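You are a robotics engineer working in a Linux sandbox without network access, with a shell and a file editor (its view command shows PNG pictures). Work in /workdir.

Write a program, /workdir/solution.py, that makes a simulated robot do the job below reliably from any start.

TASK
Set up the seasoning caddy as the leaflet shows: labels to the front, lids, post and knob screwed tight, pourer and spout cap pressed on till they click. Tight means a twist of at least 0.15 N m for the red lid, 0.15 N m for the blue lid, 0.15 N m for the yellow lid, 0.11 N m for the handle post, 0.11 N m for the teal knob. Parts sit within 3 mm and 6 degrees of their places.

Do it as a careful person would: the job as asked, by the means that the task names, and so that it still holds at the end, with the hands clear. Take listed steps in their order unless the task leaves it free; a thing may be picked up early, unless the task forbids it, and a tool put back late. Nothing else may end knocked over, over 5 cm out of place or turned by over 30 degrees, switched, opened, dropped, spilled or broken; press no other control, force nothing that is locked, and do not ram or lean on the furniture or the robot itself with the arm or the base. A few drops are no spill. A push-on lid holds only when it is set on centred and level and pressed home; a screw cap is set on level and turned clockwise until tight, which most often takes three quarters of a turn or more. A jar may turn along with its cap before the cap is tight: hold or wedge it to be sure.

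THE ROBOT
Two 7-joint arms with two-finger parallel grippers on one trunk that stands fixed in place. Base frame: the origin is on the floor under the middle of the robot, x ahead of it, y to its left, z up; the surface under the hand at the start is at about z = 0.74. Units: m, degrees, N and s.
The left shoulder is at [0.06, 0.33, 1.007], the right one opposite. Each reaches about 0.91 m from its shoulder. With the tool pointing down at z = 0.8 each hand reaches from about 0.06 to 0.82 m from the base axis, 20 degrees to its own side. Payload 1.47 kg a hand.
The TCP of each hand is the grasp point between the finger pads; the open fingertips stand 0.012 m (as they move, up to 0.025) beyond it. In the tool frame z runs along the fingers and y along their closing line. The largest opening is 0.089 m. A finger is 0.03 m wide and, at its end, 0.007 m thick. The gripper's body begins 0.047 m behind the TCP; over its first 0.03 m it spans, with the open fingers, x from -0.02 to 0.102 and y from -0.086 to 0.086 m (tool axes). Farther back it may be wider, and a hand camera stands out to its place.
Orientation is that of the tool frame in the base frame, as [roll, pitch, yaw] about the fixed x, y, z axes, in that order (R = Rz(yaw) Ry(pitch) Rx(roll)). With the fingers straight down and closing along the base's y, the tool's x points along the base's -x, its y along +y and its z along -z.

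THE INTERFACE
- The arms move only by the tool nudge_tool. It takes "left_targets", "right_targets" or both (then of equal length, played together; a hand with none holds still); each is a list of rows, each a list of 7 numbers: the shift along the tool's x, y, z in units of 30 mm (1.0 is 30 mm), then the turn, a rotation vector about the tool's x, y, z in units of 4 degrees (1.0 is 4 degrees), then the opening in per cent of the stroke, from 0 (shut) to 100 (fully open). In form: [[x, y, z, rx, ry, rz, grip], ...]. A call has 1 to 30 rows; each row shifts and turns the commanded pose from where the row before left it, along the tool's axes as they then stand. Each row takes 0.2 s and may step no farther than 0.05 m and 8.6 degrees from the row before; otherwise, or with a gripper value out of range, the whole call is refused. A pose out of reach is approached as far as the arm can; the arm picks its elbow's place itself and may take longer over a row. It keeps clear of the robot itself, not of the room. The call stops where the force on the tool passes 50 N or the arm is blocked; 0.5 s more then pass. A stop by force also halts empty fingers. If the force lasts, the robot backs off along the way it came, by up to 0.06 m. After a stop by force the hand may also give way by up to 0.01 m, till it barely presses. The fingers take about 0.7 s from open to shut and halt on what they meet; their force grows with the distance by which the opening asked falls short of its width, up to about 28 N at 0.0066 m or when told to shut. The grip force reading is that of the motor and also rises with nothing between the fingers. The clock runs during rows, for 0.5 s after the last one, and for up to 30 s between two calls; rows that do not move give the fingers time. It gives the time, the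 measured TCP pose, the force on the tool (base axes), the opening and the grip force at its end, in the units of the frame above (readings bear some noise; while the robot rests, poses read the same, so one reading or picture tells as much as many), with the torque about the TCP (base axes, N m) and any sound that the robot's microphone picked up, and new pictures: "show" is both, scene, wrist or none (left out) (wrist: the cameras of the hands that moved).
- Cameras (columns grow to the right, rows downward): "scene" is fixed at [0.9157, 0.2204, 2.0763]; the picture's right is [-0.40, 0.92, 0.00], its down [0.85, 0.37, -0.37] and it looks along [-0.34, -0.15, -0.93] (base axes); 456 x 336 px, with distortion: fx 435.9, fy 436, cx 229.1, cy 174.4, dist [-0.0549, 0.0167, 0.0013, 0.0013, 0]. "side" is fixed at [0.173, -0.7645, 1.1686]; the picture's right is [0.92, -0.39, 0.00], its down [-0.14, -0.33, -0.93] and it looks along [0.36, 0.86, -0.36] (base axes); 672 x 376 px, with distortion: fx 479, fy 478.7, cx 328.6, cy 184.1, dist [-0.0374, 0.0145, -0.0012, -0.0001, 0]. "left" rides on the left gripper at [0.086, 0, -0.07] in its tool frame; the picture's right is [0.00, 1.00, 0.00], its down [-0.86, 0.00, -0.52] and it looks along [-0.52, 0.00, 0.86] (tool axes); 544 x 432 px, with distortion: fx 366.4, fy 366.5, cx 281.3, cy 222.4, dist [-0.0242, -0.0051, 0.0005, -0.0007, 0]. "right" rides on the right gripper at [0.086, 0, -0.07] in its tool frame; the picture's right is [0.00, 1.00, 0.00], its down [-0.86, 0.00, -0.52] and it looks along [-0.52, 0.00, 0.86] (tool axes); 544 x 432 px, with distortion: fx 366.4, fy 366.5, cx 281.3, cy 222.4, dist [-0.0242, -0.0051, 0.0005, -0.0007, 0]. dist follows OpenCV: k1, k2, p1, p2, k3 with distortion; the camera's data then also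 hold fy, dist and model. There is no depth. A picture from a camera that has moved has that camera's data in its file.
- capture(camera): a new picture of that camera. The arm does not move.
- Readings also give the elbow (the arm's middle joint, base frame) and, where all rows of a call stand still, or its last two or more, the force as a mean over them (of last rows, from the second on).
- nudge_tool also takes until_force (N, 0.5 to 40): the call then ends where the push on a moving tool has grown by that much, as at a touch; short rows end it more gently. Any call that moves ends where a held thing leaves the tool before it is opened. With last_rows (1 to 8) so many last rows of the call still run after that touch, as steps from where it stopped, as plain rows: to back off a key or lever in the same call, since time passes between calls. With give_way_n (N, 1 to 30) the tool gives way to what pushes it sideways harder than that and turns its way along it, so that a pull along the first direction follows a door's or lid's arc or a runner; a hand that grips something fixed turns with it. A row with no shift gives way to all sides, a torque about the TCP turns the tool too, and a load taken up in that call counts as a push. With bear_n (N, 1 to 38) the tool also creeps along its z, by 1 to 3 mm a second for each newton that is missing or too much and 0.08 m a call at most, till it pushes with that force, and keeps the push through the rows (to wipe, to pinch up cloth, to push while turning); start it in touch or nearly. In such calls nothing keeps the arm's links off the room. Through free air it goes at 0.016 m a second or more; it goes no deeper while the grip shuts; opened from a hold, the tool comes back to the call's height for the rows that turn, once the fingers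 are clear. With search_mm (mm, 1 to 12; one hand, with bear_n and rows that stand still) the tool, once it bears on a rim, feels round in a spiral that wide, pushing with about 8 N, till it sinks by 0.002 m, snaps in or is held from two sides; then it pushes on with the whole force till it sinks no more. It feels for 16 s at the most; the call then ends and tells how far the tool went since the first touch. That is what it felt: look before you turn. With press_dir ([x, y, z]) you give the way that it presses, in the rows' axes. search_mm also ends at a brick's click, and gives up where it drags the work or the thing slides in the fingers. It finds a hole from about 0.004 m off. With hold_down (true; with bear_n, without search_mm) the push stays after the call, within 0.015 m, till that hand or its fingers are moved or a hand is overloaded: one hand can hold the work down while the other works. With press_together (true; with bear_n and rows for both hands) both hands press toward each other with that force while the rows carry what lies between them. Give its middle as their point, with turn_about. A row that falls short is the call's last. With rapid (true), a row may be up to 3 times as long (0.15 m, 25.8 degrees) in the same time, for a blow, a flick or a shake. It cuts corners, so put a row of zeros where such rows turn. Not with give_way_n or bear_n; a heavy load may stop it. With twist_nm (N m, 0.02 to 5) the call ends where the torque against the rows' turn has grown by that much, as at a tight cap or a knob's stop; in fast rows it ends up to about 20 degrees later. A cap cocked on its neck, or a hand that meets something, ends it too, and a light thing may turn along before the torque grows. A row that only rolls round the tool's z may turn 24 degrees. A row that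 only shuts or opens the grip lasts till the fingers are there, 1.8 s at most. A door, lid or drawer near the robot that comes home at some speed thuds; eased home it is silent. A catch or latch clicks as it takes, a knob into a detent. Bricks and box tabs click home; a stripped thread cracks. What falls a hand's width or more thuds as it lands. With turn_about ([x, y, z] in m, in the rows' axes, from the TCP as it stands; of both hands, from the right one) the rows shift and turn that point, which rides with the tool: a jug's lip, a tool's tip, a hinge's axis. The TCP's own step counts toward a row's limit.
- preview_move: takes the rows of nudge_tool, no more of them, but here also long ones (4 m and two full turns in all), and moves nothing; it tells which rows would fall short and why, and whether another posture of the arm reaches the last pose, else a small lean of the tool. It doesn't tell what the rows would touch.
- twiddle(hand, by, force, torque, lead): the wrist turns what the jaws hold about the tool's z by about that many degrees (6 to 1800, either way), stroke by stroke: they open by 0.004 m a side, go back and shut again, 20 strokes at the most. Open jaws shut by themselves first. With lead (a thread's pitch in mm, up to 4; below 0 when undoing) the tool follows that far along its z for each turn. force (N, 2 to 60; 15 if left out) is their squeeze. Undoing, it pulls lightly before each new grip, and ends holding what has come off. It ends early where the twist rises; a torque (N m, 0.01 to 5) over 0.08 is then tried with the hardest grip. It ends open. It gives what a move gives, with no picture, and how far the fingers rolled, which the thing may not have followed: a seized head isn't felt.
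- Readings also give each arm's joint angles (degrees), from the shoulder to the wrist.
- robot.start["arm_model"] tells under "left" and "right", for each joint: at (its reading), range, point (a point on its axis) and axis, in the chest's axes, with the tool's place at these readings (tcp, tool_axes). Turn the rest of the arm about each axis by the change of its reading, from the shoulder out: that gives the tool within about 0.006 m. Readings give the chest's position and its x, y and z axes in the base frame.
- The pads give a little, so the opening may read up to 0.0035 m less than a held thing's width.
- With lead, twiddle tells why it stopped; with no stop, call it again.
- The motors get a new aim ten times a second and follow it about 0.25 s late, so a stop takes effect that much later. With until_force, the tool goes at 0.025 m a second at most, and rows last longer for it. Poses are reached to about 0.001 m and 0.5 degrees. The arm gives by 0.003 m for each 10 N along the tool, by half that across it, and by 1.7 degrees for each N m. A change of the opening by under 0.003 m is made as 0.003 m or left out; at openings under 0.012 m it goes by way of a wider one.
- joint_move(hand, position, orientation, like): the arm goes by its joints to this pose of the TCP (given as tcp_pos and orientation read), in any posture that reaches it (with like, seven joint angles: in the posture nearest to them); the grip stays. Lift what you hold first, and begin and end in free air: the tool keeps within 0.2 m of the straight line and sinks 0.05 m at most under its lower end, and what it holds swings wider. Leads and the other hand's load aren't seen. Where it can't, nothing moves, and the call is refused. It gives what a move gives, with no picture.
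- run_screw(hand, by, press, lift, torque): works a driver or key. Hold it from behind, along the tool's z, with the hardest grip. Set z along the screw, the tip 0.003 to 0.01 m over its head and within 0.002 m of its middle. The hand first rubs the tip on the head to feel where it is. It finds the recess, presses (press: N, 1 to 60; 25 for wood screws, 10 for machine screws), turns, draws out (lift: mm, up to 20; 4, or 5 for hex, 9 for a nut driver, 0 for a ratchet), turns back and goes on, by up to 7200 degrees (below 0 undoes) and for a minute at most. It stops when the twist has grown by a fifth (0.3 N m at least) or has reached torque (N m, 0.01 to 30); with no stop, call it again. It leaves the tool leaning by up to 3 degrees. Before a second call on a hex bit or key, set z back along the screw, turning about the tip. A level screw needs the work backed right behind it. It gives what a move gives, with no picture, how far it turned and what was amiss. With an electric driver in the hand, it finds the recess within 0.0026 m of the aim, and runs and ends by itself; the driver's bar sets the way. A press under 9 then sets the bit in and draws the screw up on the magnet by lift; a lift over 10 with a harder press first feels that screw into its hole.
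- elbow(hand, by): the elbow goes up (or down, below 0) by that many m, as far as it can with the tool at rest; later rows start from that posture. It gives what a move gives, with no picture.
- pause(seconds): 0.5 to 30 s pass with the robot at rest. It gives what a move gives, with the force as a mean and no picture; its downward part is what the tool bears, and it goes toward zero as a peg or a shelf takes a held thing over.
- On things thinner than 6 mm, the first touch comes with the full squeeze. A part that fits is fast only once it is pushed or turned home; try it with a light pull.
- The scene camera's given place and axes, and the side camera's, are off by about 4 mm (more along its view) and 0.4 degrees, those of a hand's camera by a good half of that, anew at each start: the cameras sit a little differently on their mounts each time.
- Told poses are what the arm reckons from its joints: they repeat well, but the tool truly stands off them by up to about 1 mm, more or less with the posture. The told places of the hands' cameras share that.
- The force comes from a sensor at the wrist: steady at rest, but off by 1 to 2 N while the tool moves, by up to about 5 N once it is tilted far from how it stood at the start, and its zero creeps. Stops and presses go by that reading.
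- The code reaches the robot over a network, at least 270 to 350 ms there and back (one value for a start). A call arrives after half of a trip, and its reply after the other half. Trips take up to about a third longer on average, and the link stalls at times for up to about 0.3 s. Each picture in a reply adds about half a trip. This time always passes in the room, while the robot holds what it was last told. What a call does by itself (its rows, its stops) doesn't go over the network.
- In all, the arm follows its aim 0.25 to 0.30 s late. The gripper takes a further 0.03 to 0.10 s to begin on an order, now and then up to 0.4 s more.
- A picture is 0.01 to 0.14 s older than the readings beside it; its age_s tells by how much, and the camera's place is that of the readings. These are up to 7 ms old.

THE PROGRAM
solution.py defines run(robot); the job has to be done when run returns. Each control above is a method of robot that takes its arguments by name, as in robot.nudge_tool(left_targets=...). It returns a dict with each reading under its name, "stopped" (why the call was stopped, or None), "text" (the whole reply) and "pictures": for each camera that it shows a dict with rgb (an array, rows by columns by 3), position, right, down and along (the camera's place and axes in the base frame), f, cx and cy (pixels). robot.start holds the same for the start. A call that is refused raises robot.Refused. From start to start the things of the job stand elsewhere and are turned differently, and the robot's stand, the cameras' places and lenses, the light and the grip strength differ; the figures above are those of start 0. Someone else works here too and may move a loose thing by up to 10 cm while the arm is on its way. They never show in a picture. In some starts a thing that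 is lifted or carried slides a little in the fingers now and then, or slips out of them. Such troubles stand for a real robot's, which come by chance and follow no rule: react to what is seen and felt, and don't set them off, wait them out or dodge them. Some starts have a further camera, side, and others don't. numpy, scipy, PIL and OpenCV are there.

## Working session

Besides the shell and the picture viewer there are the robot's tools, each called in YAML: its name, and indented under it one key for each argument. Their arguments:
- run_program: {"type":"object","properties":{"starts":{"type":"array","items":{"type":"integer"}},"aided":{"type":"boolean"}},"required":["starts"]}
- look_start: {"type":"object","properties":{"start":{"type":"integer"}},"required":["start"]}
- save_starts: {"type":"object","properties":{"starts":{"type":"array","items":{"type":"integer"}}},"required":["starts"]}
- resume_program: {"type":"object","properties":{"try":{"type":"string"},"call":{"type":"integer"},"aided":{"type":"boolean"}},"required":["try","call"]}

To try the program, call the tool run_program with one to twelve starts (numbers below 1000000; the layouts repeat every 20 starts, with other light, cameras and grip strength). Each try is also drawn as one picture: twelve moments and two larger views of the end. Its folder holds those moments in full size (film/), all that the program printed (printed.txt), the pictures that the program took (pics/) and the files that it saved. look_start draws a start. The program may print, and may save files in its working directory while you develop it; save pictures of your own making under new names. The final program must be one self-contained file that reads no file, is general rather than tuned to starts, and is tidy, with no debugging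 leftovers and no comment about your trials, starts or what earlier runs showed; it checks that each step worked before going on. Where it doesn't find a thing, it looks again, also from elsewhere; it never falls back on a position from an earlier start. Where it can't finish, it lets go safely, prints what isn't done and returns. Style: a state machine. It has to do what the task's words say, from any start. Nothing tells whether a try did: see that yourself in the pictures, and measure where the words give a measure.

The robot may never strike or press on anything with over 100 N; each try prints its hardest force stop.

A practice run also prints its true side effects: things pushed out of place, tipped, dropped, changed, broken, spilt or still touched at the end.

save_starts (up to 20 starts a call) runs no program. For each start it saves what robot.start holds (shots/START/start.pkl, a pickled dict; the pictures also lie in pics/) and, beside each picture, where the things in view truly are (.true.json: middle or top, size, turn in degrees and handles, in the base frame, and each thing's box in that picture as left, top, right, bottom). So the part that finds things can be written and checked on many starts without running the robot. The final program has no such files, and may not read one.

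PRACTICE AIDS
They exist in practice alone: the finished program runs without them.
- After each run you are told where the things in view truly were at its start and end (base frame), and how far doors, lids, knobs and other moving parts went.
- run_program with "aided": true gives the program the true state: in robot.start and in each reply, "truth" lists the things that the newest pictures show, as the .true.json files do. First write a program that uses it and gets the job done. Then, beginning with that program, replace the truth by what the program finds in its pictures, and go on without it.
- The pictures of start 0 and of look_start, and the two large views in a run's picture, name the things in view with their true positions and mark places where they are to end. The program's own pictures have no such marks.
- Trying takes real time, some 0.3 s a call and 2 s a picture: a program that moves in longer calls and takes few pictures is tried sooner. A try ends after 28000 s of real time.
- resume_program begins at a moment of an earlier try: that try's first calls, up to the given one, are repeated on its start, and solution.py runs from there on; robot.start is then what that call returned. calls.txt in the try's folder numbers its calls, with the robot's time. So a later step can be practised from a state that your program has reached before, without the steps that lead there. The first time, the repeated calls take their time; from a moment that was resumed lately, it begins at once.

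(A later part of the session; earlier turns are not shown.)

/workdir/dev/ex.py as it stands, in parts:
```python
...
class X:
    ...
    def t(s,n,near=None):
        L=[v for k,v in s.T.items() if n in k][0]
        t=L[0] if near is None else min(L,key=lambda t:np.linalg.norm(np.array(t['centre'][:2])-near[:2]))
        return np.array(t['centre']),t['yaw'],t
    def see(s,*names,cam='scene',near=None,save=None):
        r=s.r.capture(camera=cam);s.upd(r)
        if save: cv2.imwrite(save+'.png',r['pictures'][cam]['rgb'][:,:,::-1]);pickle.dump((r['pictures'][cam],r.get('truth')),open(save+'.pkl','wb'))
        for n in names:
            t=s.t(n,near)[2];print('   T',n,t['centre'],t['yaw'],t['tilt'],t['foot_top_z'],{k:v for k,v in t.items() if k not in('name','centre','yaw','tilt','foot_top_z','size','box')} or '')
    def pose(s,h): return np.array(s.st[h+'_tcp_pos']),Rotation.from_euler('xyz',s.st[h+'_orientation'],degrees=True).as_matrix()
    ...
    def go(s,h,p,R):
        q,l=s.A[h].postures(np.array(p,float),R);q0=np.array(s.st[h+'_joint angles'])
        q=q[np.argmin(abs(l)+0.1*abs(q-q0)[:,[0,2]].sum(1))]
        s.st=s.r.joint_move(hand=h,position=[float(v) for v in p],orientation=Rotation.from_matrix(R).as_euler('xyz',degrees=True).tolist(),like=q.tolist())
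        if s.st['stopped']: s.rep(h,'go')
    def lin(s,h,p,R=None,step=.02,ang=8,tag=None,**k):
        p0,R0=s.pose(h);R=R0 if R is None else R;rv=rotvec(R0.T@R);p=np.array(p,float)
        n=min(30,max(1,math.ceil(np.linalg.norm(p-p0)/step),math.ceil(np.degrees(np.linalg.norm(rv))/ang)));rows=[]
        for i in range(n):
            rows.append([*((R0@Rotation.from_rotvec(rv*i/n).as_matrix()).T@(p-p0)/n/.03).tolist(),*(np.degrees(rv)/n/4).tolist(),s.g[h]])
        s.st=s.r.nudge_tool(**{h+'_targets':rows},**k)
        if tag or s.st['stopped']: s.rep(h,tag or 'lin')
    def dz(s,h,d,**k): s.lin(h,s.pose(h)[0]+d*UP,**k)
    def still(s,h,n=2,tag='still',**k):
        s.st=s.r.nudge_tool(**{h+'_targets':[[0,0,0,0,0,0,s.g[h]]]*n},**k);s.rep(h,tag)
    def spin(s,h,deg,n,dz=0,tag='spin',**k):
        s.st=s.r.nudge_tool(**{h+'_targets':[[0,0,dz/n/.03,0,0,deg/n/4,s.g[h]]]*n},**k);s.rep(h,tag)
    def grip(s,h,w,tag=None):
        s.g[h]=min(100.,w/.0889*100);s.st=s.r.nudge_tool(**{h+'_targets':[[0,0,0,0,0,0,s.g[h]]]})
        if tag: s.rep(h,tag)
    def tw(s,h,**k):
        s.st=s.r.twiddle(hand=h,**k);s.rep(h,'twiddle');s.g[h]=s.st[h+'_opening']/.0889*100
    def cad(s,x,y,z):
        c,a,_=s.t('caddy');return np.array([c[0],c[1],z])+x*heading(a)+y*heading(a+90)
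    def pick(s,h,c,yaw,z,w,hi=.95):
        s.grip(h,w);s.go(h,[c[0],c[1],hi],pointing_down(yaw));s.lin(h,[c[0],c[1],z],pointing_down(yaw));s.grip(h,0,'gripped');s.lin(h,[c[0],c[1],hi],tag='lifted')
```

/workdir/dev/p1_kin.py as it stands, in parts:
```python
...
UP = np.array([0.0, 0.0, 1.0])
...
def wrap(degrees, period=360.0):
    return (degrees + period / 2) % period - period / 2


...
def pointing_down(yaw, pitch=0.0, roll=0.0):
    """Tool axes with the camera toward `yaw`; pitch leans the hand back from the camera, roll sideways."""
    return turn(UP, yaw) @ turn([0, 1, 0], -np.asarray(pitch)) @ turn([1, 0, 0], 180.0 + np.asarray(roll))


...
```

View /tmp/a.png

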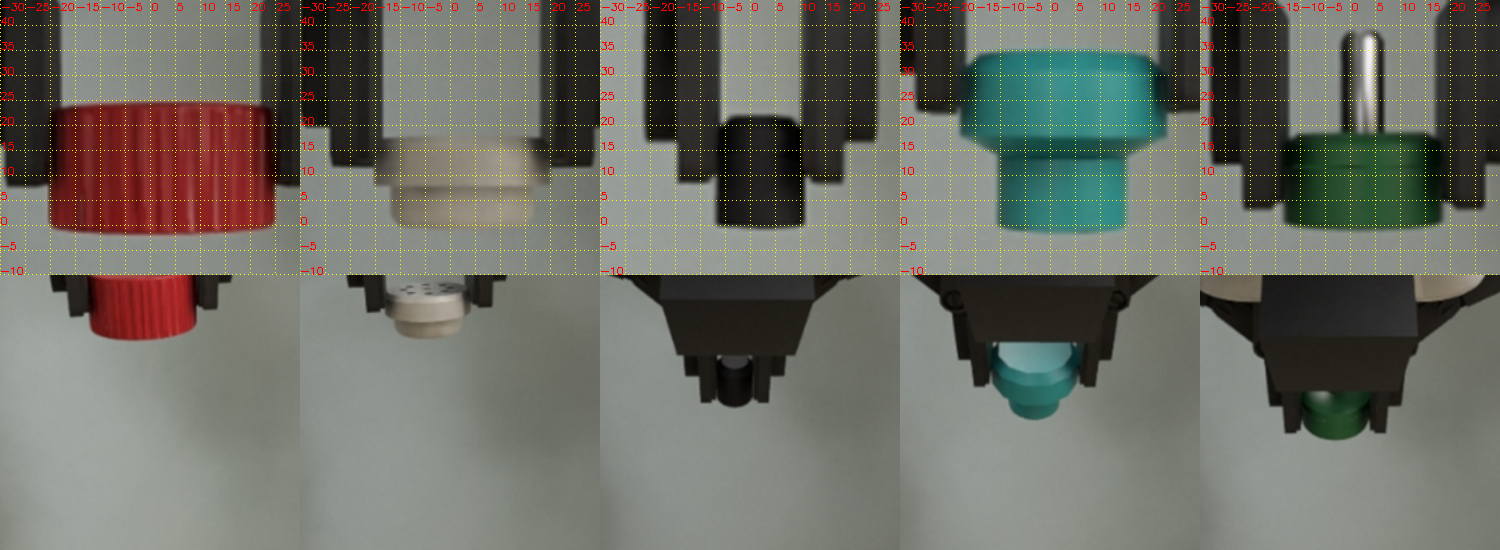

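```bash
cd /workdir
cat dev/p1_kin.py dev/ex.py > solution.py; cat >> solution.py <<'E'
def run(robot):
    x=X(robot);h='left';x.see();cy=x.t('caddy')[1]
    for near,px,off in[((.487,.283),-.125,0),((.672,.436),-.055,.002)]:
        c,a,_=x.t('sifter',np.array(near));x.pick(h,c,0 if px<-.1 else -60,.7745,.055,.93)
        d=x.cad(px,off,.88);x.go(h,[d[0],d[1],.93],pointing_down(0));x.lin(h,d,pointing_down(0))
        x.see('sifter',cam=h,near=d,save='hold_sifter')
        x.dz(h,-.025,until_force=4,step=.002,tag='down');x.see('sifter',cam=h,near=d)
        if x.pose(h)[0][2]>.866: x.still(h,3,'search',bear_n=10,search_mm=5);x.see('sifter',cam=h,near=d)
        x.still(h,5,'bear',bear_n=15);x.see('sifter',cam=h,near=d)
        x.grip(h,.05);x.dz(h,.08);x.see('sifter',cam=h,near=d,save='done_sifter')
    c,a,_=x.t('red lid');x.pick(h,c,90,.771,.06,.93)
    d=x.cad(-.125,0,.885);x.go(h,[d[0],d[1],.93],pointing_down(120));x.lin(h,d,pointing_down(120))
    x.see('red lid',cam=h,save='hold_lid')
    x.dz(h,-.04,until_force=4,step=.002,tag='down');x.see('red lid',cam=h)
    for i in range(4):
        x.spin(h,60,8,bear_n=5,twist_nm=.2);x.see('red lid',cam=h)
E
```

```text
(no output)
```

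resume_program:
  try: "005_start5"
  call: 62
  aided: true

```text
start 5: the program ran to its end; ended at 200 s after 49 calls; force stops 0; side effects: caddy lid0 is still touched; picture: runs/008_start5/film.png
truly, at the start (base frame, m): bamboo caddy base middle [0.586, 0.134, 0.769], turned -90.0 degrees; garlic shaker middle [0.454, 0.466, 0.783], turned 11.0 degrees; sifter top middle [0.672, 0.436, 0.748], turned -85.0 degrees; salt shaker middle [0.587, 0.432, 0.783], turned 20.0 degrees; sifter top middle [0.487, 0.283, 0.748], turned -134.0 degrees; pepper shaker middle [0.688, 0.079, 0.783], turned 161.0 degrees; sifter top middle [0.676, -0.069, 0.748], turned -27.0 degrees; oyster sauce cruet middle [0.396, 0.321, 0.796], turned 77.0 degrees; teal spice spoon middle [0.488, -0.255, 0.802], turned -82.0 degrees; red lid middle [0.428, 0.031, 0.752], turned -63.0 degrees; blue lid middle [0.403, 0.104, 0.752], turned -107.0 degrees; yellow lid middle [0.438, 0.209, 0.752], turned -125.0 degrees; green pourer middle [0.519, -0.085, 0.759], turned -52.0 degrees; black spout cap middle [0.432, -0.034, 0.751], turned -106.0 degrees; handle post middle [0.687, -0.015, 0.811], turned -88.0 degrees; teal knob middle [0.405, -0.109, 0.757], turned -13.0 degrees
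truly, at the end (base frame, m): bamboo caddy base middle [0.586, 0.134, 0.769], turned -90.0 degrees; garlic shaker middle [0.587, 0.259, 0.793], turned -92.0 degrees; sifter top middle [0.586, 0.188, 0.836], turned -22.0 degrees; salt shaker middle [0.587, 0.188, 0.793], turned -90.0 degrees; sifter top middle [0.587, 0.258, 0.837], turned -135.0 degrees; pepper shaker middle [0.587, 0.08, 0.793], turned -90.0 degrees; sifter top middle [0.676, -0.069, 0.748], turned -27.0 degrees; oyster sauce cruet middle [0.586, 0.01, 0.806], turned -90.0 degrees; teal spice spoon middle [0.488, -0.255, 0.802], turned -82.0 degrees; red lid middle [0.587, 0.259, 0.839], turned 87.0 degrees; blue lid middle [0.403, 0.104, 0.752], turned -107.0 degrees; yellow lid middle [0.438, 0.209, 0.752], turned -125.0 degrees; green pourer middle [0.519, -0.085, 0.759], turned -52.0 degrees; black spout cap middle [0.432, -0.034, 0.751], turned -106.0 degrees; handle post middle [0.687, -0.015, 0.811], turned -88.0 degrees; teal knob middle [0.405, -0.109, 0.757], turned -13.0 degrees
01, 0.0, 0.0] w 0.0343 27.4 ["stopped in row 11 (left hand): the force on the tool changed by as much as was asked; the commanded pose now lies on the row's line, as far along as the tool got"]
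   T sifter [0.587, 0.259, 0.837] -135.0 0 [0.828, 0.845] 
bear t 137.0 [0.5882 0.2587 0.8634] yaw 0.0 F [-4.7, 0.8, 15.1] M [0.05, 0.15, 0.02] w 0.0343 28.4 
   T sifter [0.589, 0.259, 0.837] -135.0 2 [0.828, 0.846] 
   T sifter [0.586, 0.259, 0.836] -135.0 0 [0.828, 0.845] 
gripped t 149.6 [0.6718 0.4361 0.7746] yaw -59.9 F [-0.3, 0.1, 0.2] M [-0.01, -0.02, 0.0] w 0.0347 27.7 
lifted t 152.1 [0.6727 0.4356 0.9294] yaw -60.0 F [-0.2, 0.1, 0.0] M [-0.01, -0.01, 0.0] w 0.0347 28.0 
   T sifter [0.587, 0.189, 0.854] -25.0 0 [0.845, 0.863] 
down t 160.4 [0.5878 0.1886 0.8626] yaw 0.1 F [-0.4, -0.2, 0.7] M [0.0, 0.0, 0.0] w 0.0347 28.0 ["stopped in row 12 (left hand): the force on the tool changed by as much as was asked; the commanded pose now lies on the row's line, as far along as the tool got"]
   T sifter [0.587, 0.189, 0.837] -25.0 0 [0.828, 0.845] 
bear t 162.8 [0.5886 0.1883 0.8626] yaw 0.1 F [-7.5, 2.1, 15.3] M [0.13, 0.29, -0.01] w 0.0347 27.5 
   T sifter [0.589, 0.189, 0.837] -25.0 1 [0.828, 0.846] 
   T sifter [0.586, 0.188, 0.836] -22.0 0 [0.828, 0.845] 
gripped t 176.5 [0.428  0.0313 0.7709] yaw 90.0 F [-0.2, 0.1, 0.2] M [-0.01, -0.02, 0.0] w 0.0439 27.7 
lifted t 179.2 [0.428  0.0315 0.9306] yaw 90.0 F [-0.2, 0.0, 0.0] M [0.0, -0.02, 0.0] w 0.0439 27.5 
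   T red lid [0.586, 0.257, 0.866] -33.0 0 [0.855, 0.878] 
down t 186.7 [0.5861 0.2577 0.8606] yaw 119.9 F [-0.2, 0.7, 0.5] M [0.01, -0.06, 0.0] w 0.0439 28.2 ["stopped in row 15 (left hand): the force on the tool changed by as much as was asked; the commanded pose now lies on the row's line, as far along as the tool got"]
   T red lid [0.586, 0.257, 0.841] -33.0 1 [0.829, 0.853] 
spin t 189.9 [0.5865 0.258  0.8601] yaw 60.0 F [-0.3, 1.5, 4.9] M [0.06, 0.13, 0.03] w 0.0439 27.4 
   T red lid [0.586, 0.258, 0.841] -93.0 1 [0.829, 0.853] 
spin t 192.9 [0.5866 0.2587 0.8593] yaw 0.1 F [-0.1, 2.4, 4.5] M [0.11, 0.12, 0.02] w 0.0439 27.7 
   T red lid [0.586, 0.259, 0.84] -153.0 1 [0.828, 0.852] 
spin t 196.0 [0.5869 0.2583 0.8587] yaw -59.9 F [-0.1, 1.9, 4.4] M [0.0, 0.1, 0.03] w 0.0439 28.0 
   T red lid [0.586, 0.259, 0.839] 147.0 0 [0.828, 0.851] 
spin t 199.1 [0.5865 0.2583 0.858 ] yaw -120.0 F [-1.1, 1.8, 5.2] M [-0.01, 0.06, 0.03] w 0.0439 28.3 
   T red lid [0.587, 0.259, 0.839] 87.0 0 [0.827, 0.851]
```

```bash
cd /workdir; d=$(ls -d runs/* | tail -1); cat $d/printed.txt | head -14; tail -2 $d/calls.txt
```

```text
gripped t 125.1 [0.4856 0.282  0.775 ] yaw -0.1 F [-0.2, 0.0, 0.4] M [-0.01, -0.02, -0.01] w 0.0343 28.5 
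lifted t 127.6 [0.488  0.2828 0.9304] yaw -0.1 F [-0.1, 0.0, 0.2] M [0.0, -0.01, -0.01] w 0.0343 27.8 
   T sifter [0.587, 0.259, 0.854] -135.0 0 [0.845, 0.862] 
down t 134.6 [0.5857 0.2589 0.8635] yaw -0.1 F [-0.9, -0.1, 0.2] M [0.01, 0.0, 0.0] w 0.0343 27.4 ["stopped in row 11 (left hand): the force on the tool changed by as much as was asked; the commanded pose now lies on the row's line, as far along as the tool got"]
   T sifter [0.587, 0.259, 0.837] -135.0 0 [0.828, 0.845] 
bear t 137.0 [0.5882 0.2587 0.8634] yaw 0.0 F [-4.7, 0.8, 15.1] M [0.05, 0.15, 0.02] w 0.0343 28.4 
   T sifter [0.589, 0.259, 0.837] -135.0 2 [0.828, 0.846] 
   T sifter [0.586, 0.259, 0.836] -135.0 0 [0.828, 0.845] 
gripped t 149.6 [0.6718 0.4361 0.7746] yaw -59.9 F [-0.3, 0.1, 0.2] M [-0.01, -0.02, 0.0] w 0.0347 27.7 
lifted t 152.1 [0.6727 0.4356 0.9294] yaw -60.0 F [-0.2, 0.1, 0.0] M [-0.01, -0.01, 0.0] w 0.0347 28.0 
   T sifter [0.587, 0.189, 0.854] -25.0 0 [0.845, 0.863] 
down t 160.4 [0.5878 0.1886 0.8626] yaw 0.1 F [-0.4, -0.2, 0.7] M [0.0, 0.0, 0.0] w 0.0347 28.0 ["stopped in row 12 (left hand): the force on the tool changed by as much as was asked; the commanded pose now lies on the row's line, as far along as the tool got"]
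   T sifter [0.587, 0.189, 0.837] -25.0 0 [0.828, 0.845] 
bear t 162.8 [0.5886 0.1883 0.8626] yaw 0.1 F [-7.5, 2.1, 15.3] M [0.13, 0.29, -0.01] w 0.0347 27.5 
110 199.1 s nudge_tool
111 199.5 s capture
```

```bash
cd /workdir
cat dev/p1_kin.py dev/ex.py > solution.py; cat >> solution.py <<'E'
def run(robot):
    x=X(robot);h='left';x.see();x.g[h]=0;cy=x.t('caddy')[1]
    def back(deg,w):
        x.grip(h,w);x.spin(h,-deg,math.ceil(deg/20),tag='back');x.grip(h,0)
    back(240,.054)
    for i in range(4):
        x.spin(h,60,8,bear_n=5,twist_nm=.1);x.see('red lid',cam=h)
        if x.st['stopped']: break
    for i in range(6):
        x.spin(h,4,2);x.see('red lid','garlic','caddy',cam='scene')
        if abs(x.st[h+'_moment'][2])>.3: break
    x.grip(h,.06,'open');x.dz(h,.1);x.see('red lid','garlic','caddy',cam='scene')
E
```

```text
(no output)
```

resume_program:
  try: "008_start5"
  call: 110
  aided: true

```text
start 5: the program ran to its end; ended at 235 s after 27 calls; force stops 0; side effects: none; picture: runs/009_start5/film.png
truly, at the start (base frame, m): bamboo caddy base middle [0.586, 0.134, 0.769], turned -90.0 degrees; garlic shaker middle [0.454, 0.466, 0.783], turned 11.0 degrees; sifter top middle [0.672, 0.436, 0.748], turned -85.0 degrees; salt shaker middle [0.587, 0.432, 0.783], turned 20.0 degrees; sifter top middle [0.487, 0.283, 0.748], turned -134.0 degrees; pepper shaker middle [0.688, 0.079, 0.783], turned 161.0 degrees; sifter top middle [0.676, -0.069, 0.748], turned -27.0 degrees; oyster sauce cruet middle [0.396, 0.321, 0.796], turned 77.0 degrees; teal spice spoon middle [0.488, -0.255, 0.802], turned -82.0 degrees; red lid middle [0.428, 0.031, 0.752], turned -63.0 degrees; blue lid middle [0.403, 0.104, 0.752],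 turned -107.0 degrees; yellow lid middle [0.438, 0.209, 0.752], turned -125.0 degrees; green pourer middle [0.519, -0.085, 0.759], turned -52.0 degrees; black spout cap middle [0.432, -0.034, 0.751], turned -106.0 degrees; handle post middle [0.687, -0.015, 0.811], turned -88.0 degrees; teal knob middle [0.405, -0.109, 0.757], turned -13.0 degrees
truly, at the end (base frame, m): bamboo caddy base middle [0.586, 0.134, 0.769], turned -90.0 degrees; garlic shaker middle [0.586, 0.259, 0.793], turned -90.0 degrees; sifter top middle [0.586, 0.188, 0.836], turned -22.0 degrees; salt shaker middle [0.587, 0.188, 0.793], turned -90.0 degrees; sifter top middle [0.586, 0.258, 0.836], turned -133.0 degrees; pepper shaker middle [0.587, 0.08, 0.793], turned -90.0 degrees; sifter top middle [0.676, -0.069, 0.748], turned -27.0 degrees; oyster sauce cruet middle [0.586, 0.01, 0.806], turned -90.0 degrees; teal spice spoon middle [0.488, -0.255, 0.802], turned -82.0 degrees; red lid middle [0.586, 0.259, 0.837], turned -176.0 degrees; blue lid middle [0.403, 0.104, 0.752], turned -107.0 degrees; yellow lid middle [0.438, 0.209, 0.752], turned -125.0 degrees; green pourer middle [0.519, -0.085, 0.759], turned -52.0 degrees; black spout cap middle [0.432, -0.034, 0.751], turned -106.0 degrees; handle post middle [0.687, -0.015, 0.811], turned -88.0 degrees; teal knob middle [0.405, -0.109, 0.757], turned -13.0 degrees
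.04, 0.16, 0.02] w 0.0439 27.7 
   T red lid [0.586, 0.259, 0.838] 28.0 0 [0.827, 0.85] 
spin t 212.1 [0.5859 0.2586 0.8546] yaw -0.0 F [-1.3, 1.6, 5.1] M [0.2, 0.06, 0.02] w 0.0439 28.3 
   T red lid [0.587, 0.259, 0.838] -32.0 0 [0.826, 0.849] 
spin t 215.4 [0.5865 0.2594 0.8541] yaw -60.0 F [0.3, 2.7, 3.7] M [0.23, -0.21, 0.02] w 0.0439 27.6 
   T red lid [0.587, 0.259, 0.837] -92.0 0 [0.826, 0.849] 
spin t 218.5 [0.5869 0.2589 0.8536] yaw -120.1 F [-0.1, 2.5, 4.9] M [0.08, -0.14, 0.01] w 0.0439 28.3 
   T red lid [0.586, 0.258, 0.837] -152.0 0 [0.825, 0.849] 
spin t 220.4 [0.5871 0.2587 0.8539] yaw -123.7 F [-0.4, 2.0, 5.3] M [-0.01, -0.16, 0.02] w 0.0439 27.6 
   T red lid [0.587, 0.258, 0.837] -156.0 0 [0.825, 0.849] 
   T garlic [0.586, 0.258, 0.793] -90.0 0 [0.75, 0.836] 
   T caddy [0.586, 0.134, 0.769] -90.0 0 [0.74, 0.798] 
spin t 222.2 [0.5873 0.2588 0.8539] yaw -127.9 F [-0.4, 1.8, 5.6] M [-0.02, -0.16, 0.02] w 0.0439 28.5 
   T red lid [0.587, 0.258, 0.837] -160.0 0 [0.825, 0.849] 
   T garlic [0.586, 0.258, 0.793] -90.0 0 [0.75, 0.836] 
   T caddy [0.586, 0.134, 0.769] -90.0 0 [0.74, 0.798] 
spin t 224.1 [0.5871 0.2586 0.8538] yaw -131.9 F [-0.3, 2.0, 6.0] M [0.02, -0.15, 0.02] w 0.0439 27.5 
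   T red lid [0.586, 0.258, 0.837] -164.0 1 [0.825, 0.849] 
   T garlic [0.586, 0.258, 0.793] -90.0 1 [0.75, 0.836] 
   T caddy [0.586, 0.134, 0.769] -90.0 0 [0.74, 0.798] 
spin t 225.9 [0.5873 0.2589 0.8537] yaw -135.9 F [-0.2, 2.2, 5.5] M [0.05, -0.15, 0.02] w 0.0439 27.6 
   T red lid [0.586, 0.258, 0.837] -168.0 0 [0.825, 0.849] 
   T garlic [0.586, 0.258, 0.793] -90.0 0 [0.75, 0.836] 
   T caddy [0.586, 0.134, 0.769] -90.0 0 [0.74, 0.798] 
spin t 227.9 [0.5871 0.2586 0.8537] yaw -140.1 F [0.7, 1.6, 3.5] M [-0.05, -0.19, 0.02] w 0.0439 27.7 
   T red lid [0.586, 0.258, 0.837] -172.0 0 [0.825, 0.849] 
   T garlic [0.586, 0.258, 0.793] -90.0 0 [0.75, 0.836] 
   T caddy [0.586, 0.134, 0.769] -90.0 0 [0.74, 0.798] 
spin t 229.8 [0.587  0.2584 0.8537] yaw -143.7 F [0.9, 1.8, 3.5] M [0.0, 0.0, 0.02] w 0.0439 27.6 
   T red lid [0.586, 0.258, 0.837] -176.0 1 [0.825, 0.849] 
   T garlic [0.586, 0.258, 0.793] -90.0 1 [0.75, 0.836] 
   T caddy [0.586, 0.134, 0.769] -90.0 0 [0.74, 0.798] 
open t 232.0 [0.5869 0.2584 0.8536] yaw -143.8 F [-0.2, 0.0, 0.1] M [-0.01, -0.02, 0.01] w 0.0598 0.1 
   T red lid [0.586, 0.259, 0.837] -176.0 0 [0.825, 0.848] 
   T garlic [0.586, 0.259, 0.793] -90.0 0 [0.75, 0.836] 
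   T caddy [0.586, 0.134, 0.769] -90.0 0 [0.74, 0.798]
```

```bash
cd /workdir; tail -5 runs/009_start5/calls.txt; cat dev/p1_kin.py dev/ex.py > solution.py; cat >> solution.py <<'E'
def run(robot):
    x=X(robot);h='left';x.see();cy=x.t('caddy')[1]
    d=x.cad(-.125,0,.858);x.go(h,d+.08*UP,pointing_down(100));x.lin(h,d,pointing_down(100));x.grip(h,0)
    x.spin(h,200,20,bear_n=5,twist_nm=.1);x.see('red lid',cam=h)
    for i in range(8):
        x.spin(h,3,2)
        if abs(x.st[h+'_moment'][2])>.3: break
    x.see('red lid','garlic','caddy')
    x.grip(h,.06,'open');x.dz(h,.1);x.see('red lid','garlic')
    c,a,_=x.t('blue lid');x.pick(h,c,90,.771,.06,.93)
    d=x.cad(-.055,.0025,.875);x.go(h,[d[0],d[1],.93],pointing_down(0));x.lin(h,d,pointing_down(0))
    x.dz(h,-.03,until_force=4,step=.002,tag='down');x.see('blue lid',cam=h)
    x.tw(h,by=1000,force=28,torque=.25,lead=4);x.see('blue lid','salt',cam=h)
    x.dz(h,.1);x.see('blue lid','salt')
E
```

```text
133 229.8 s nudge_tool
134 230.1 s capture
135 232.0 s nudge_tool
136 233.9 s nudge_tool
137 234.2 s capture
```

resume_program:
  try: "009_start5"
  call: 136
  aided: true

```text
start 5: the program ran to its end; ended at 336 s after 25 calls; force stops 0; side effects: none; picture: runs/010_start5/film.png
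truly, at the start (base frame, m): bamboo caddy base middle [0.586, 0.134, 0.769], turned -90.0 degrees; garlic shaker middle [0.454, 0.466, 0.783], turned 11.0 degrees; sifter top middle [0.672, 0.436, 0.748], turned -85.0 degrees; salt shaker middle [0.587, 0.432, 0.783], turned 20.0 degrees; sifter top middle [0.487, 0.283, 0.748], turned -134.0 degrees; pepper shaker middle [0.688, 0.079, 0.783], turned 161.0 degrees; sifter top middle [0.676, -0.069, 0.748], turned -27.0 degrees; oyster sauce cruet middle [0.396, 0.321, 0.796], turned 77.0 degrees; teal spice spoon middle [0.488, -0.255, 0.802], turned -82.0 degrees; red lid middle [0.428, 0.031, 0.752], turned -63.0 degrees; blue lid middle [0.403, 0.104, 0.752], turned -107.0 degrees; yellow lid middle [0.438, 0.209, 0.752], turned -125.0 degrees; green pourer middle [0.519, -0.085, 0.759], turned -52.0 degrees; black spout cap middle [0.432, -0.034, 0.751], turned -106.0 degrees; handle post middle [0.687, -0.015, 0.811], turned -88.0 degrees; teal knob middle [0.405, -0.109, 0.757], turned -13.0 degrees
truly, at the end (base frame, m): bamboo caddy base middle [0.586, 0.134, 0.769], turned -90.0 degrees; garlic shaker middle [0.586, 0.259, 0.793], turned -93.0 degrees; sifter top middle [0.586, 0.19, 0.836], turned -53.0 degrees; salt shaker middle [0.586, 0.189, 0.793], turned -90.0 degrees; pepper shaker middle [0.587, 0.08, 0.793], turned -90.0 degrees; sifter top middle [0.676, -0.069, 0.748], turned -27.0 degrees; oyster sauce cruet middle [0.586, 0.01, 0.806], turned -90.0 degrees; teal spice spoon middle [0.488, -0.255, 0.802], turned -82.0 degrees; red lid middle [0.586, 0.259, 0.836], turned 137.0 degrees; blue lid middle [0.586, 0.189, 0.836], turned 154.0 degrees; yellow lid middle [0.438, 0.209,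 0.752], turned -125.0 degrees; green pourer middle [0.519, -0.085, 0.759], turned -52.0 degrees; black spout cap middle [0.432, -0.034, 0.751], turned -106.0 degrees; handle post middle [0.687, -0.015, 0.811], turned -88.0 degrees; teal knob middle [0.405, -0.109, 0.757], turned -13.0 degrees; leaflet middle [0.862, 0.15, 0.873], turned -85.0 degrees
spin t 245.8 [0.587  0.2593 0.8583] yaw 58.3 F [-0.5, 0.6, 0.4] M [-0.02, -0.01, -0.23] w 0.0435 27.8 ['stopped in row 6 (left hand): the torque grew by the amount asked; the commanded pose is now the measured one']
   T red lid [0.586, 0.259, 0.836] 142.0 0 [0.825, 0.848] 
spin t 247.6 [0.5873 0.259  0.8582] yaw 55.9 F [0.3, -0.5, 0.2] M [-0.06, -0.01, 0.0] w 0.0435 27.7 
spin t 249.0 [0.5872 0.2596 0.8582] yaw 53.5 F [-0.1, -0.4, 0.3] M [0.0, -0.07, 0.39] w 0.0435 28.4 
   T red lid [0.586, 0.259, 0.836] 137.0 0 [0.825, 0.848] 
   T garlic [0.586, 0.259, 0.793] -93.0 0 [0.75, 0.836] 
   T caddy [0.586, 0.134, 0.769] -90.0 0 [0.74, 0.798] 
open t 250.9 [0.5872 0.2596 0.8582] yaw 52.6 F [-0.3, 0.1, 0.2] M [-0.01, -0.04, 0.0] w 0.0595 0.1 
   T red lid [0.587, 0.259, 0.836] 137.0 0 [0.825, 0.848] 
   T garlic [0.586, 0.259, 0.793] -93.0 0 [0.75, 0.836] 
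gripped t 261.4 [0.4027 0.1043 0.7708] yaw 89.8 F [-0.3, 0.0, 0.4] M [0.0, -0.03, 0.0] w 0.0435 28.0 
lifted t 263.9 [0.4039 0.1044 0.9302] yaw 89.8 F [-0.3, 0.1, 0.2] M [-0.01, -0.04, -0.01] w 0.0435 27.8 
down t 271.0 [0.589  0.1883 0.8665] yaw -0.1 F [-0.5, 0.2, 0.2] M [-0.02, -0.01, 0.0] w 0.0435 27.9 ["stopped in row 7 (left hand): the force on the tool changed by as much as was asked; the commanded pose now lies on the row's line, as far along as the tool got"]
   T blue lid [0.589, 0.188, 0.847] 163.0 0 [0.836, 0.859] 
twiddle t 332.7 [0.5865 0.1897 0.8612] yaw -15.5 F [-0.1, 0.1, 0.0] M [-0.02, -0.02, 0.0] w 0.0643 0.0 ['fingers rolled: 723.0', 'strokes: 7', 'stopped: the twist at the wrist rose to the torque asked for']
   T blue lid [0.586, 0.189, 0.836] 154.0 0 [0.825, 0.848] 
   T salt [0.586, 0.189, 0.793] -90.0 0 [0.75, 0.836] 
   T blue lid [0.586, 0.189, 0.836] 154.0 0 [0.825, 0.848] 
   T salt [0.586, 0.189, 0.793] -90.0 0 [0.75, 0.836]
```

```bash
cd /workdir
tail -4 runs/010_start5/calls.txt; cat dev/p1_kin.py dev/ex.py > solution.py; cat >> solution.py <<'E'
def run(robot):
    x=X(robot);h='left';x.see();cy=x.t('caddy')[1]
    def ramp(name,px,step,n):
        d=x.cad(px,0,.858);x.grip(h,.056);x.go(h,d+.08*UP,pointing_down(0));x.lin(h,d,pointing_down(0));x.grip(h,0);o=[]
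        for i in range(n):
            x.st=robot.nudge_tool(left_targets=[[0,0,0,0,0,step/4,0]]+[[0]*7]*2);o.append((round(wrap(x.st['left_orientation'][2]),1),x.st['left_moment'][2]))
            ex=[l for l in x.st['text'].split('\n') if not l.startswith(('left','right','time','chest'))]
            if ex:o.append(ex)
        print(o);x.grip(h,.056);x.dz(h,.1);x.see(name,'caddy')
    ramp('blue lid',-.055,-.7,16)
    ramp('red lid',-.125,.7,22)
E
```

```text
158 332.7 s twiddle
159 333.1 s capture
160 335.1 s nudge_tool
161 335.5 s capture
```

resume_program:
  try: "010_start5"
  call: 160
  aided: true

```text
start 5: the program ran to its end; ended at 414 s after 53 calls; force stops 0; side effects: none; picture: runs/011_start5/film.png
truly, at the start (base frame, m): bamboo caddy base middle [0.586, 0.134, 0.769], turned -90.0 degrees; garlic shaker middle [0.454, 0.466, 0.783], turned 11.0 degrees; sifter top middle [0.672, 0.436, 0.748], turned -85.0 degrees; salt shaker middle [0.587, 0.432, 0.783], turned 20.0 degrees; sifter top middle [0.487, 0.283, 0.748], turned -134.0 degrees; pepper shaker middle [0.688, 0.079, 0.783], turned 161.0 degrees; sifter top middle [0.676, -0.069, 0.748], turned -27.0 degrees; oyster sauce cruet middle [0.396, 0.321, 0.796], turned 77.0 degrees; teal spice spoon middle [0.488, -0.255, 0.802], turned -82.0 degrees; red lid middle [0.428, 0.031, 0.752], turned -63.0 degrees; blue lid middle [0.403, 0.104, 0.752], turned -107.0 degrees; yellow lid middle [0.438, 0.209, 0.752], turned -125.0 degrees; green pourer middle [0.519, -0.085, 0.759], turned -52.0 degrees; black spout cap middle [0.432, -0.034, 0.751], turned -106.0 degrees; handle post middle [0.687, -0.015, 0.811], turned -88.0 degrees; teal knob middle [0.405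, -0.109, 0.757], turned -13.0 degrees
truly, at the end (base frame, m): bamboo caddy base middle [0.586, 0.134, 0.769], turned -90.0 degrees; garlic shaker middle [0.587, 0.259, 0.793], turned -93.0 degrees; sifter top middle [0.586, 0.19, 0.836], turned -49.0 degrees; salt shaker middle [0.586, 0.189, 0.793], turned -88.0 degrees; pepper shaker middle [0.586, 0.08, 0.793], turned -90.0 degrees; sifter top middle [0.676, -0.069, 0.748], turned -27.0 degrees; oyster sauce cruet middle [0.586, 0.01, 0.806], turned -90.0 degrees; teal spice spoon middle [0.488, -0.255, 0.802], turned -82.0 degrees; red lid middle [0.587, 0.259, 0.836], turned 123.0 degrees; blue lid middle [0.586, 0.189, 0.836], turned 165.0 degrees; yellow lid middle [0.438, 0.209, 0.752], turned -125.0 degrees; green pourer middle [0.519, -0.085, 0.759], turned -52.0 degrees; black spout cap middle [0.432, -0.034, 0.751], turned -106.0 degrees; handle post middle [0.687, -0.015, 0.811], turned -88.0 degrees; teal knob middle [0.405, -0.109, 0.757], turned -13.0 degrees; brass bearing middle [0.42, -0.4, 0.749], turned -90.0 degrees
[(0.7, 0.0), (1.7, -0.01), (2.1, -0.03), (3.0, -0.12), (3.5, -0.12), (4.3, -0.1), (4.9, -0.12), (5.8, -0.16), (6.3, -0.07), (7.2, -0.11), (7.7, -0.07), (8.6, -0.11), (9.1, -0.06), (10.1, -0.07), (10.6, -0.05), (11.6, -0.04)]
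   T blue lid [0.586, 0.189, 0.836] 165.0 0 [0.825, 0.848] 
   T caddy [0.586, 0.134, 0.769] -90.0 0 [0.74, 0.798] 
[(-0.5, 0.18), (-1.0, 0.28), (-1.6, 0.29), (-2.4, 0.32), (-3.0, 0.32), (-3.7, 0.36), (-4.3, 0.32), (-5.0, 0.37), (-5.9, 0.46), (-6.4, 0.43), (-7.2, 0.46), (-7.8, 0.44), (-8.5, 0.51), (-9.0, 0.52), (-9.8, 0.5), (-10.5, 0.55), (-11.2, 0.65), (-11.8, 0.66), (-12.5, 0.62), (-13.2, 0.68), (-13.8, 0.5), (-14.4, 0.53)]
   T red lid [0.587, 0.259, 0.836] 123.0 0 [0.825, 0.848] 
   T caddy [0.586, 0.134, 0.769] -90.0 0 [0.74, 0.798]
```

```bash
cd /workdir
cat dev/p1_kin.py dev/ex.py > solution.py; cat >> solution.py <<'E'
def run(robot):
    x=X(robot);h='left';x.see();cy=x.t('caddy')[1]
    x.go('left',[.35,.3,1.05],pointing_down(0));h='right'
    c,a,_=x.t('pourer');x.pick(h,c,180+60,.769,.05,.95)
    d=x.cad(.125,0,.905);x.go(h,[d[0],d[1],.95],pointing_down(0));x.lin(h,d,pointing_down(0));x.see('pourer',cam=h,save='hold_pourer')
    x.dz(h,-.04,until_force=3,step=.002,tag='down');x.see('pourer',cam=h)
    for f in(8,16,25,35):
        x.still(h,5,'bear',bear_n=f,give_way_n=2);x.see('pourer',cam=h)
        if 'click' in x.st['text']: break
    x.grip(h,.05);x.dz(h,.08);x.see('pourer','oyster',cam=h,save='done_pourer')
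    c,a,_=x.t('black');x.pick(h,c,180+90,.772,.04,.97)
    d=x.cad(.125,0,.93);x.go(h,[d[0],d[1],.97],pointing_down(0));x.lin(h,d,pointing_down(0));x.see('black',cam=h,save='hold_cap')
    x.dz(h,-.04,until_force=3,step=.002,tag='down');x.see('black',cam=h)
    for f in(8,16,25,35):
        x.still(h,5,'bear',bear_n=f,give_way_n=2);x.see('black',cam=h)
        if 'click' in x.st['text']: break
    x.grip(h,.04);x.dz(h,.08);x.see('black','pourer',cam=h,save='done_cap')
    x.go(h,[.35,-.35,1.05],pointing_down(0))
    print(list(x.st))
E
```

```text
(no output)
```

resume_program:
  try: "010_start5"
  call: 160
  aided: true

```text
start 5: the program ran to its end; ended at 413 s after 45 calls; force stops 0; side effects: none; picture: runs/012_start5/film.png
truly, at the start (base frame, m): bamboo caddy base middle [0.586, 0.134, 0.769], turned -90.0 degrees; garlic shaker middle [0.454, 0.466, 0.783], turned 11.0 degrees; sifter top middle [0.672, 0.436, 0.748], turned -85.0 degrees; salt shaker middle [0.587, 0.432, 0.783], turned 20.0 degrees; sifter top middle [0.487, 0.283, 0.748], turned -134.0 degrees; pepper shaker middle [0.688, 0.079, 0.783], turned 161.0 degrees; sifter top middle [0.676, -0.069, 0.748], turned -27.0 degrees; oyster sauce cruet middle [0.396, 0.321, 0.796], turned 77.0 degrees; teal spice spoon middle [0.488, -0.255, 0.802], turned -82.0 degrees; red lid middle [0.428, 0.031, 0.752], turned -63.0 degrees; blue lid middle [0.403, 0.104, 0.752], turned -107.0 degrees; yellow lid middle [0.438, 0.209, 0.752], turned -125.0 degrees; green pourer middle [0.519, -0.085, 0.759], turned -52.0 degrees; black spout cap middle [0.432, -0.034, 0.751], turned -106.0 degrees; handle post middle [0.687, -0.015, 0.811], turned -88.0 degrees; teal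 knob middle [0.405, -0.109, 0.757], turned -13.0 degrees
truly, at the end (base frame, m): bamboo caddy base middle [0.586, 0.134, 0.769], turned -90.0 degrees; garlic shaker middle [0.587, 0.259, 0.793], turned -93.0 degrees; salt shaker middle [0.586, 0.189, 0.793], turned -90.0 degrees; pepper shaker middle [0.587, 0.08, 0.793], turned -90.0 degrees; sifter top middle [0.676, -0.069, 0.748], turned -27.0 degrees; oyster sauce cruet middle [0.586, 0.01, 0.806], turned -90.0 degrees; teal spice spoon middle [0.488, -0.255, 0.802], turned -82.0 degrees; red lid middle [0.587, 0.259, 0.836], turned 137.0 degrees; blue lid middle [0.586, 0.189, 0.836], turned 154.0 degrees; yellow lid middle [0.438, 0.209, 0.752], turned -125.0 degrees; green pourer middle [0.586, 0.01, 0.869], turned 70.0 degrees; black spout cap middle [0.586, 0.01, 0.885], turned -15.0 degrees; handle post middle [0.687, -0.015, 0.811], turned -88.0 degrees; teal knob middle [0.405, -0.109, 0.757], turned -13.0 degrees; brass bearing middle [0.42, -0.4, 0.749], turned -90.0 degrees; white bearing middle [0.42, -0.465, 0.755], turned -90.0 degrees
.0 0 [0.851, 0.889] 
bear t 362.7 [0.5865 0.0098 0.8804] yaw 0.0 F [-0.8, -0.6, 8.6] M [-0.05, 0.03, -0.01] w 0.0316 27.6 
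   T pourer [0.586, 0.01, 0.87] 68.0 0 [0.851, 0.889] 
bear t 365.2 [0.5866 0.0101 0.8803] yaw 0.0 F [-2.3, -1.4, 15.8] M [-0.03, 0.07, 0.0] w 0.0316 27.9 
   T pourer [0.586, 0.01, 0.87] 68.0 0 [0.851, 0.889] 
bear t 367.6 [0.5862 0.0098 0.8788] yaw -0.1 F [-2.7, -1.2, 23.4] M [-0.02, 0.06, -0.06] w 0.0316 27.4 ['heard: snap']
   T pourer [0.586, 0.01, 0.869] 68.0 0 [0.85, 0.888] 
bear t 370.0 [0.5866 0.0099 0.8686] yaw -0.1 F [-1.3, -2.5, 26.9] M [-0.12, 0.01, -0.05] w 0.0313 28.1 
   T pourer [0.586, 0.01, 0.869] 70.0 0 [0.85, 0.888] 
   T pourer [0.586, 0.01, 0.869] 70.0 0 [0.85, 0.888] 
   T oyster [0.586, 0.01, 0.806] -90.0 0 [0.75, 0.862] 
gripped t 383.9 [ 0.4316 -0.0333  0.772 ] yaw -89.9 F [-0.2, -0.1, -0.1] M [0.01, -0.02, 0.0] w 0.0177 27.9 
lifted t 386.8 [ 0.4316 -0.0349  0.9701] yaw -90.0 F [-0.1, 0.0, -1.1] M [0.0, -0.02, 0.0] w 0.0177 28.3 
   T black [0.587, 0.008, 0.908] -16.0 0 [0.897, 0.919] 
down t 395.5 [0.5865 0.0094 0.908 ] yaw 0.3 F [-0.9, 0.2, -0.1] M [0.01, -0.04, -0.01] w 0.0177 28.0 ["stopped in row 14 (right hand): the force on the tool changed by as much as was asked; the commanded pose now lies on the row's line, as far along as the tool got"]
   T black [0.587, 0.009, 0.887] -16.0 0 [0.876, 0.898] 
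bear t 397.9 [0.5865 0.0096 0.9078] yaw 0.3 F [-2.1, -0.5, 8.4] M [0.04, 0.03, 0.0] w 0.0177 27.7 
   T black [0.587, 0.009, 0.887] -16.0 0 [0.876, 0.898] 
bear t 400.4 [0.587  0.0098 0.9078] yaw 0.3 F [-3.1, -2.0, 15.6] M [-0.01, 0.09, -0.01] w 0.0177 28.4 
   T black [0.588, 0.01, 0.887] -16.0 0 [0.876, 0.898] 
bear t 402.9 [0.5861 0.0099 0.9057] yaw 0.3 F [-3.8, -1.5, 23.2] M [0.01, 0.04, -0.01] w 0.0177 28.3 
   T black [0.587, 0.01, 0.886] -16.0 1 [0.875, 0.897] 
bear t 405.4 [0.5863 0.0094 0.8989] yaw 0.2 F [-1.1, -1.0, 30.7] M [-0.05, 0.01, -0.01] w 0.0177 28.1 ['heard: snap']
   T black [0.586, 0.01, 0.885] -15.0 1 [0.874, 0.896] 
   T black [0.586, 0.01, 0.885] -15.0 0 [0.874, 0.896] 
   T pourer [0.586, 0.01, 0.869] 70.0 0 [0.85, 0.888] 
['stopped', 'text', 'time', 'left_tcp_pos', 'left_orientation', 'left_ft_force', 'left_moment', 'left_opening', 'left_grasp_force', 'left_joint angles', 'left_elbow', 'right_tcp_pos', 'right_orientation', 'right_ft_force', 'right_moment', 'right_opening', 'right_grasp_force', 'right_joint angles', 'right_elbow', 'chest position', 'chest axes', 'truth', 'pictures']
```

```bash
cd /workdir; d=$(ls -d runs/* | tail -1); cat $d/printed.txt | head -14 | cut -c1-250; tail -2 $d/calls.txt
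```

```text
gripped t 347.9 [ 0.5185 -0.0851  0.7695] yaw -120.0 F [-0.3, -0.1, 0.3] M [0.05, -0.02, -0.01] w 0.0316 27.8 
lifted t 350.8 [ 0.5191 -0.0862  0.949 ] yaw -120.1 F [-0.2, 0.1, -0.3] M [-0.01, -0.02, 0.0] w 0.0316 27.8 
   T pourer [0.585, 0.008, 0.895] 68.0 0 [0.875, 0.914] 
down t 360.2 [0.5857 0.0098 0.8806] yaw 0.0 F [0.4, -0.1, 0.5] M [0.02, -0.03, 0.0] w 0.0316 27.9 ["stopped in row 16 (right hand): the force on the tool changed by as much as was asked; the commanded pose now lies on the row's line, as far along as 
   T pourer [0.585, 0.01, 0.87] 68.0 0 [0.851, 0.889] 
bear t 362.7 [0.5865 0.0098 0.8804] yaw 0.0 F [-0.8, -0.6, 8.6] M [-0.05, 0.03, -0.01] w 0.0316 27.6 
   T pourer [0.586, 0.01, 0.87] 68.0 0 [0.851, 0.889] 
bear t 365.2 [0.5866 0.0101 0.8803] yaw 0.0 F [-2.3, -1.4, 15.8] M [-0.03, 0.07, 0.0] w 0.0316 27.9 
   T pourer [0.586, 0.01, 0.87] 68.0 0 [0.851, 0.889] 
bear t 367.6 [0.5862 0.0098 0.8788] yaw -0.1 F [-2.7, -1.2, 23.4] M [-0.02, 0.06, -0.06] w 0.0316 27.4 ['heard: snap']
   T pourer [0.586, 0.01, 0.869] 68.0 0 [0.85, 0.888] 
bear t 370.0 [0.5866 0.0099 0.8686] yaw -0.1 F [-1.3, -2.5, 26.9] M [-0.12, 0.01, -0.05] w 0.0313 28.1 
   T pourer [0.586, 0.01, 0.869] 70.0 0 [0.85, 0.888] 
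   T pourer [0.586, 0.01, 0.869] 70.0 0 [0.85, 0.888] 
204 409.9 s capture
205 412.6 s joint_move
```

```bash
cd /workdir
cat dev/p1_kin.py dev/ex.py > solution.py; cat >> solution.py <<'E'
def run(robot):
    x=X(robot);h='left';x.see();cy=x.t('caddy')[1]
    def ramp(step,n):
        x.grip(h,0);o=[]
        for i in range(n):
            x.st=robot.nudge_tool(left_targets=[[0,0,0,0,0,step/4,0]]+[[0]*7]*2);o.append(x.st['left_moment'][2])
            ex=[l for l in x.st['text'].split('\n') if not l.startswith(('left','right','time','chest'))]
            if ex:o.append(ex)
        print(o,x.st['left_orientation'])
    c,a,_=x.t('post');R=pointing_down(-30,10);x.grip(h,.05)
    x.go(h,[c[0],c[1],.93],R);x.lin(h,[c[0],c[1],.85],R);x.grip(h,0,'g');x.lin(h,[c[0]-.01,c[1],.99],R,tag='up')
    x.go(h,[.45,.3,1.0],R);x.lin(h,[.45,.3,.86],R);x.dz(h,-.02,until_force=3,step=.003);x.grip(h,.05);x.dz(h,.08);x.see('post')
    c,a,_=x.t('post');x.pick(h,c,0,.86,.05,1.02)
    d=x.cad(0,.022,.92);x.go(h,[d[0],d[1],1.02],pointing_down(0));x.lin(h,d,pointing_down(0));x.see('post',cam=h,save='hold_post')
    x.dz(h,-.035,until_force=3,step=.002,tag='down');x.see('post',cam=h)
    x.tw(h,by=1800,force=28,torque=.2,lead=2);x.see('post',cam=h);ramp(.7,12)
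    x.grip(h,.05);x.dz(h,.08);x.see('post','caddy',cam=h,save='done_post')
    c,a,_=x.t('knob');x.pick(h,c,-60,.783,.06,1.0)
    d=x.cad(0,.022,.965);x.go(h,[d[0],d[1],1.0],pointing_down(0));x.lin(h,d,pointing_down(0));x.see('knob',cam=h,save='hold_knob')
    x.dz(h,-.035,until_force=3,step=.002,tag='down');x.see('knob',cam=h)
    x.tw(h,by=1800,force=28,torque=.2,lead=2);x.see('knob',cam=h);ramp(.7,12)
    x.grip(h,.06);x.dz(h,.05);x.see('knob','post','caddy',cam=h,save='done_knob')
E
```

```text
(no output)
```

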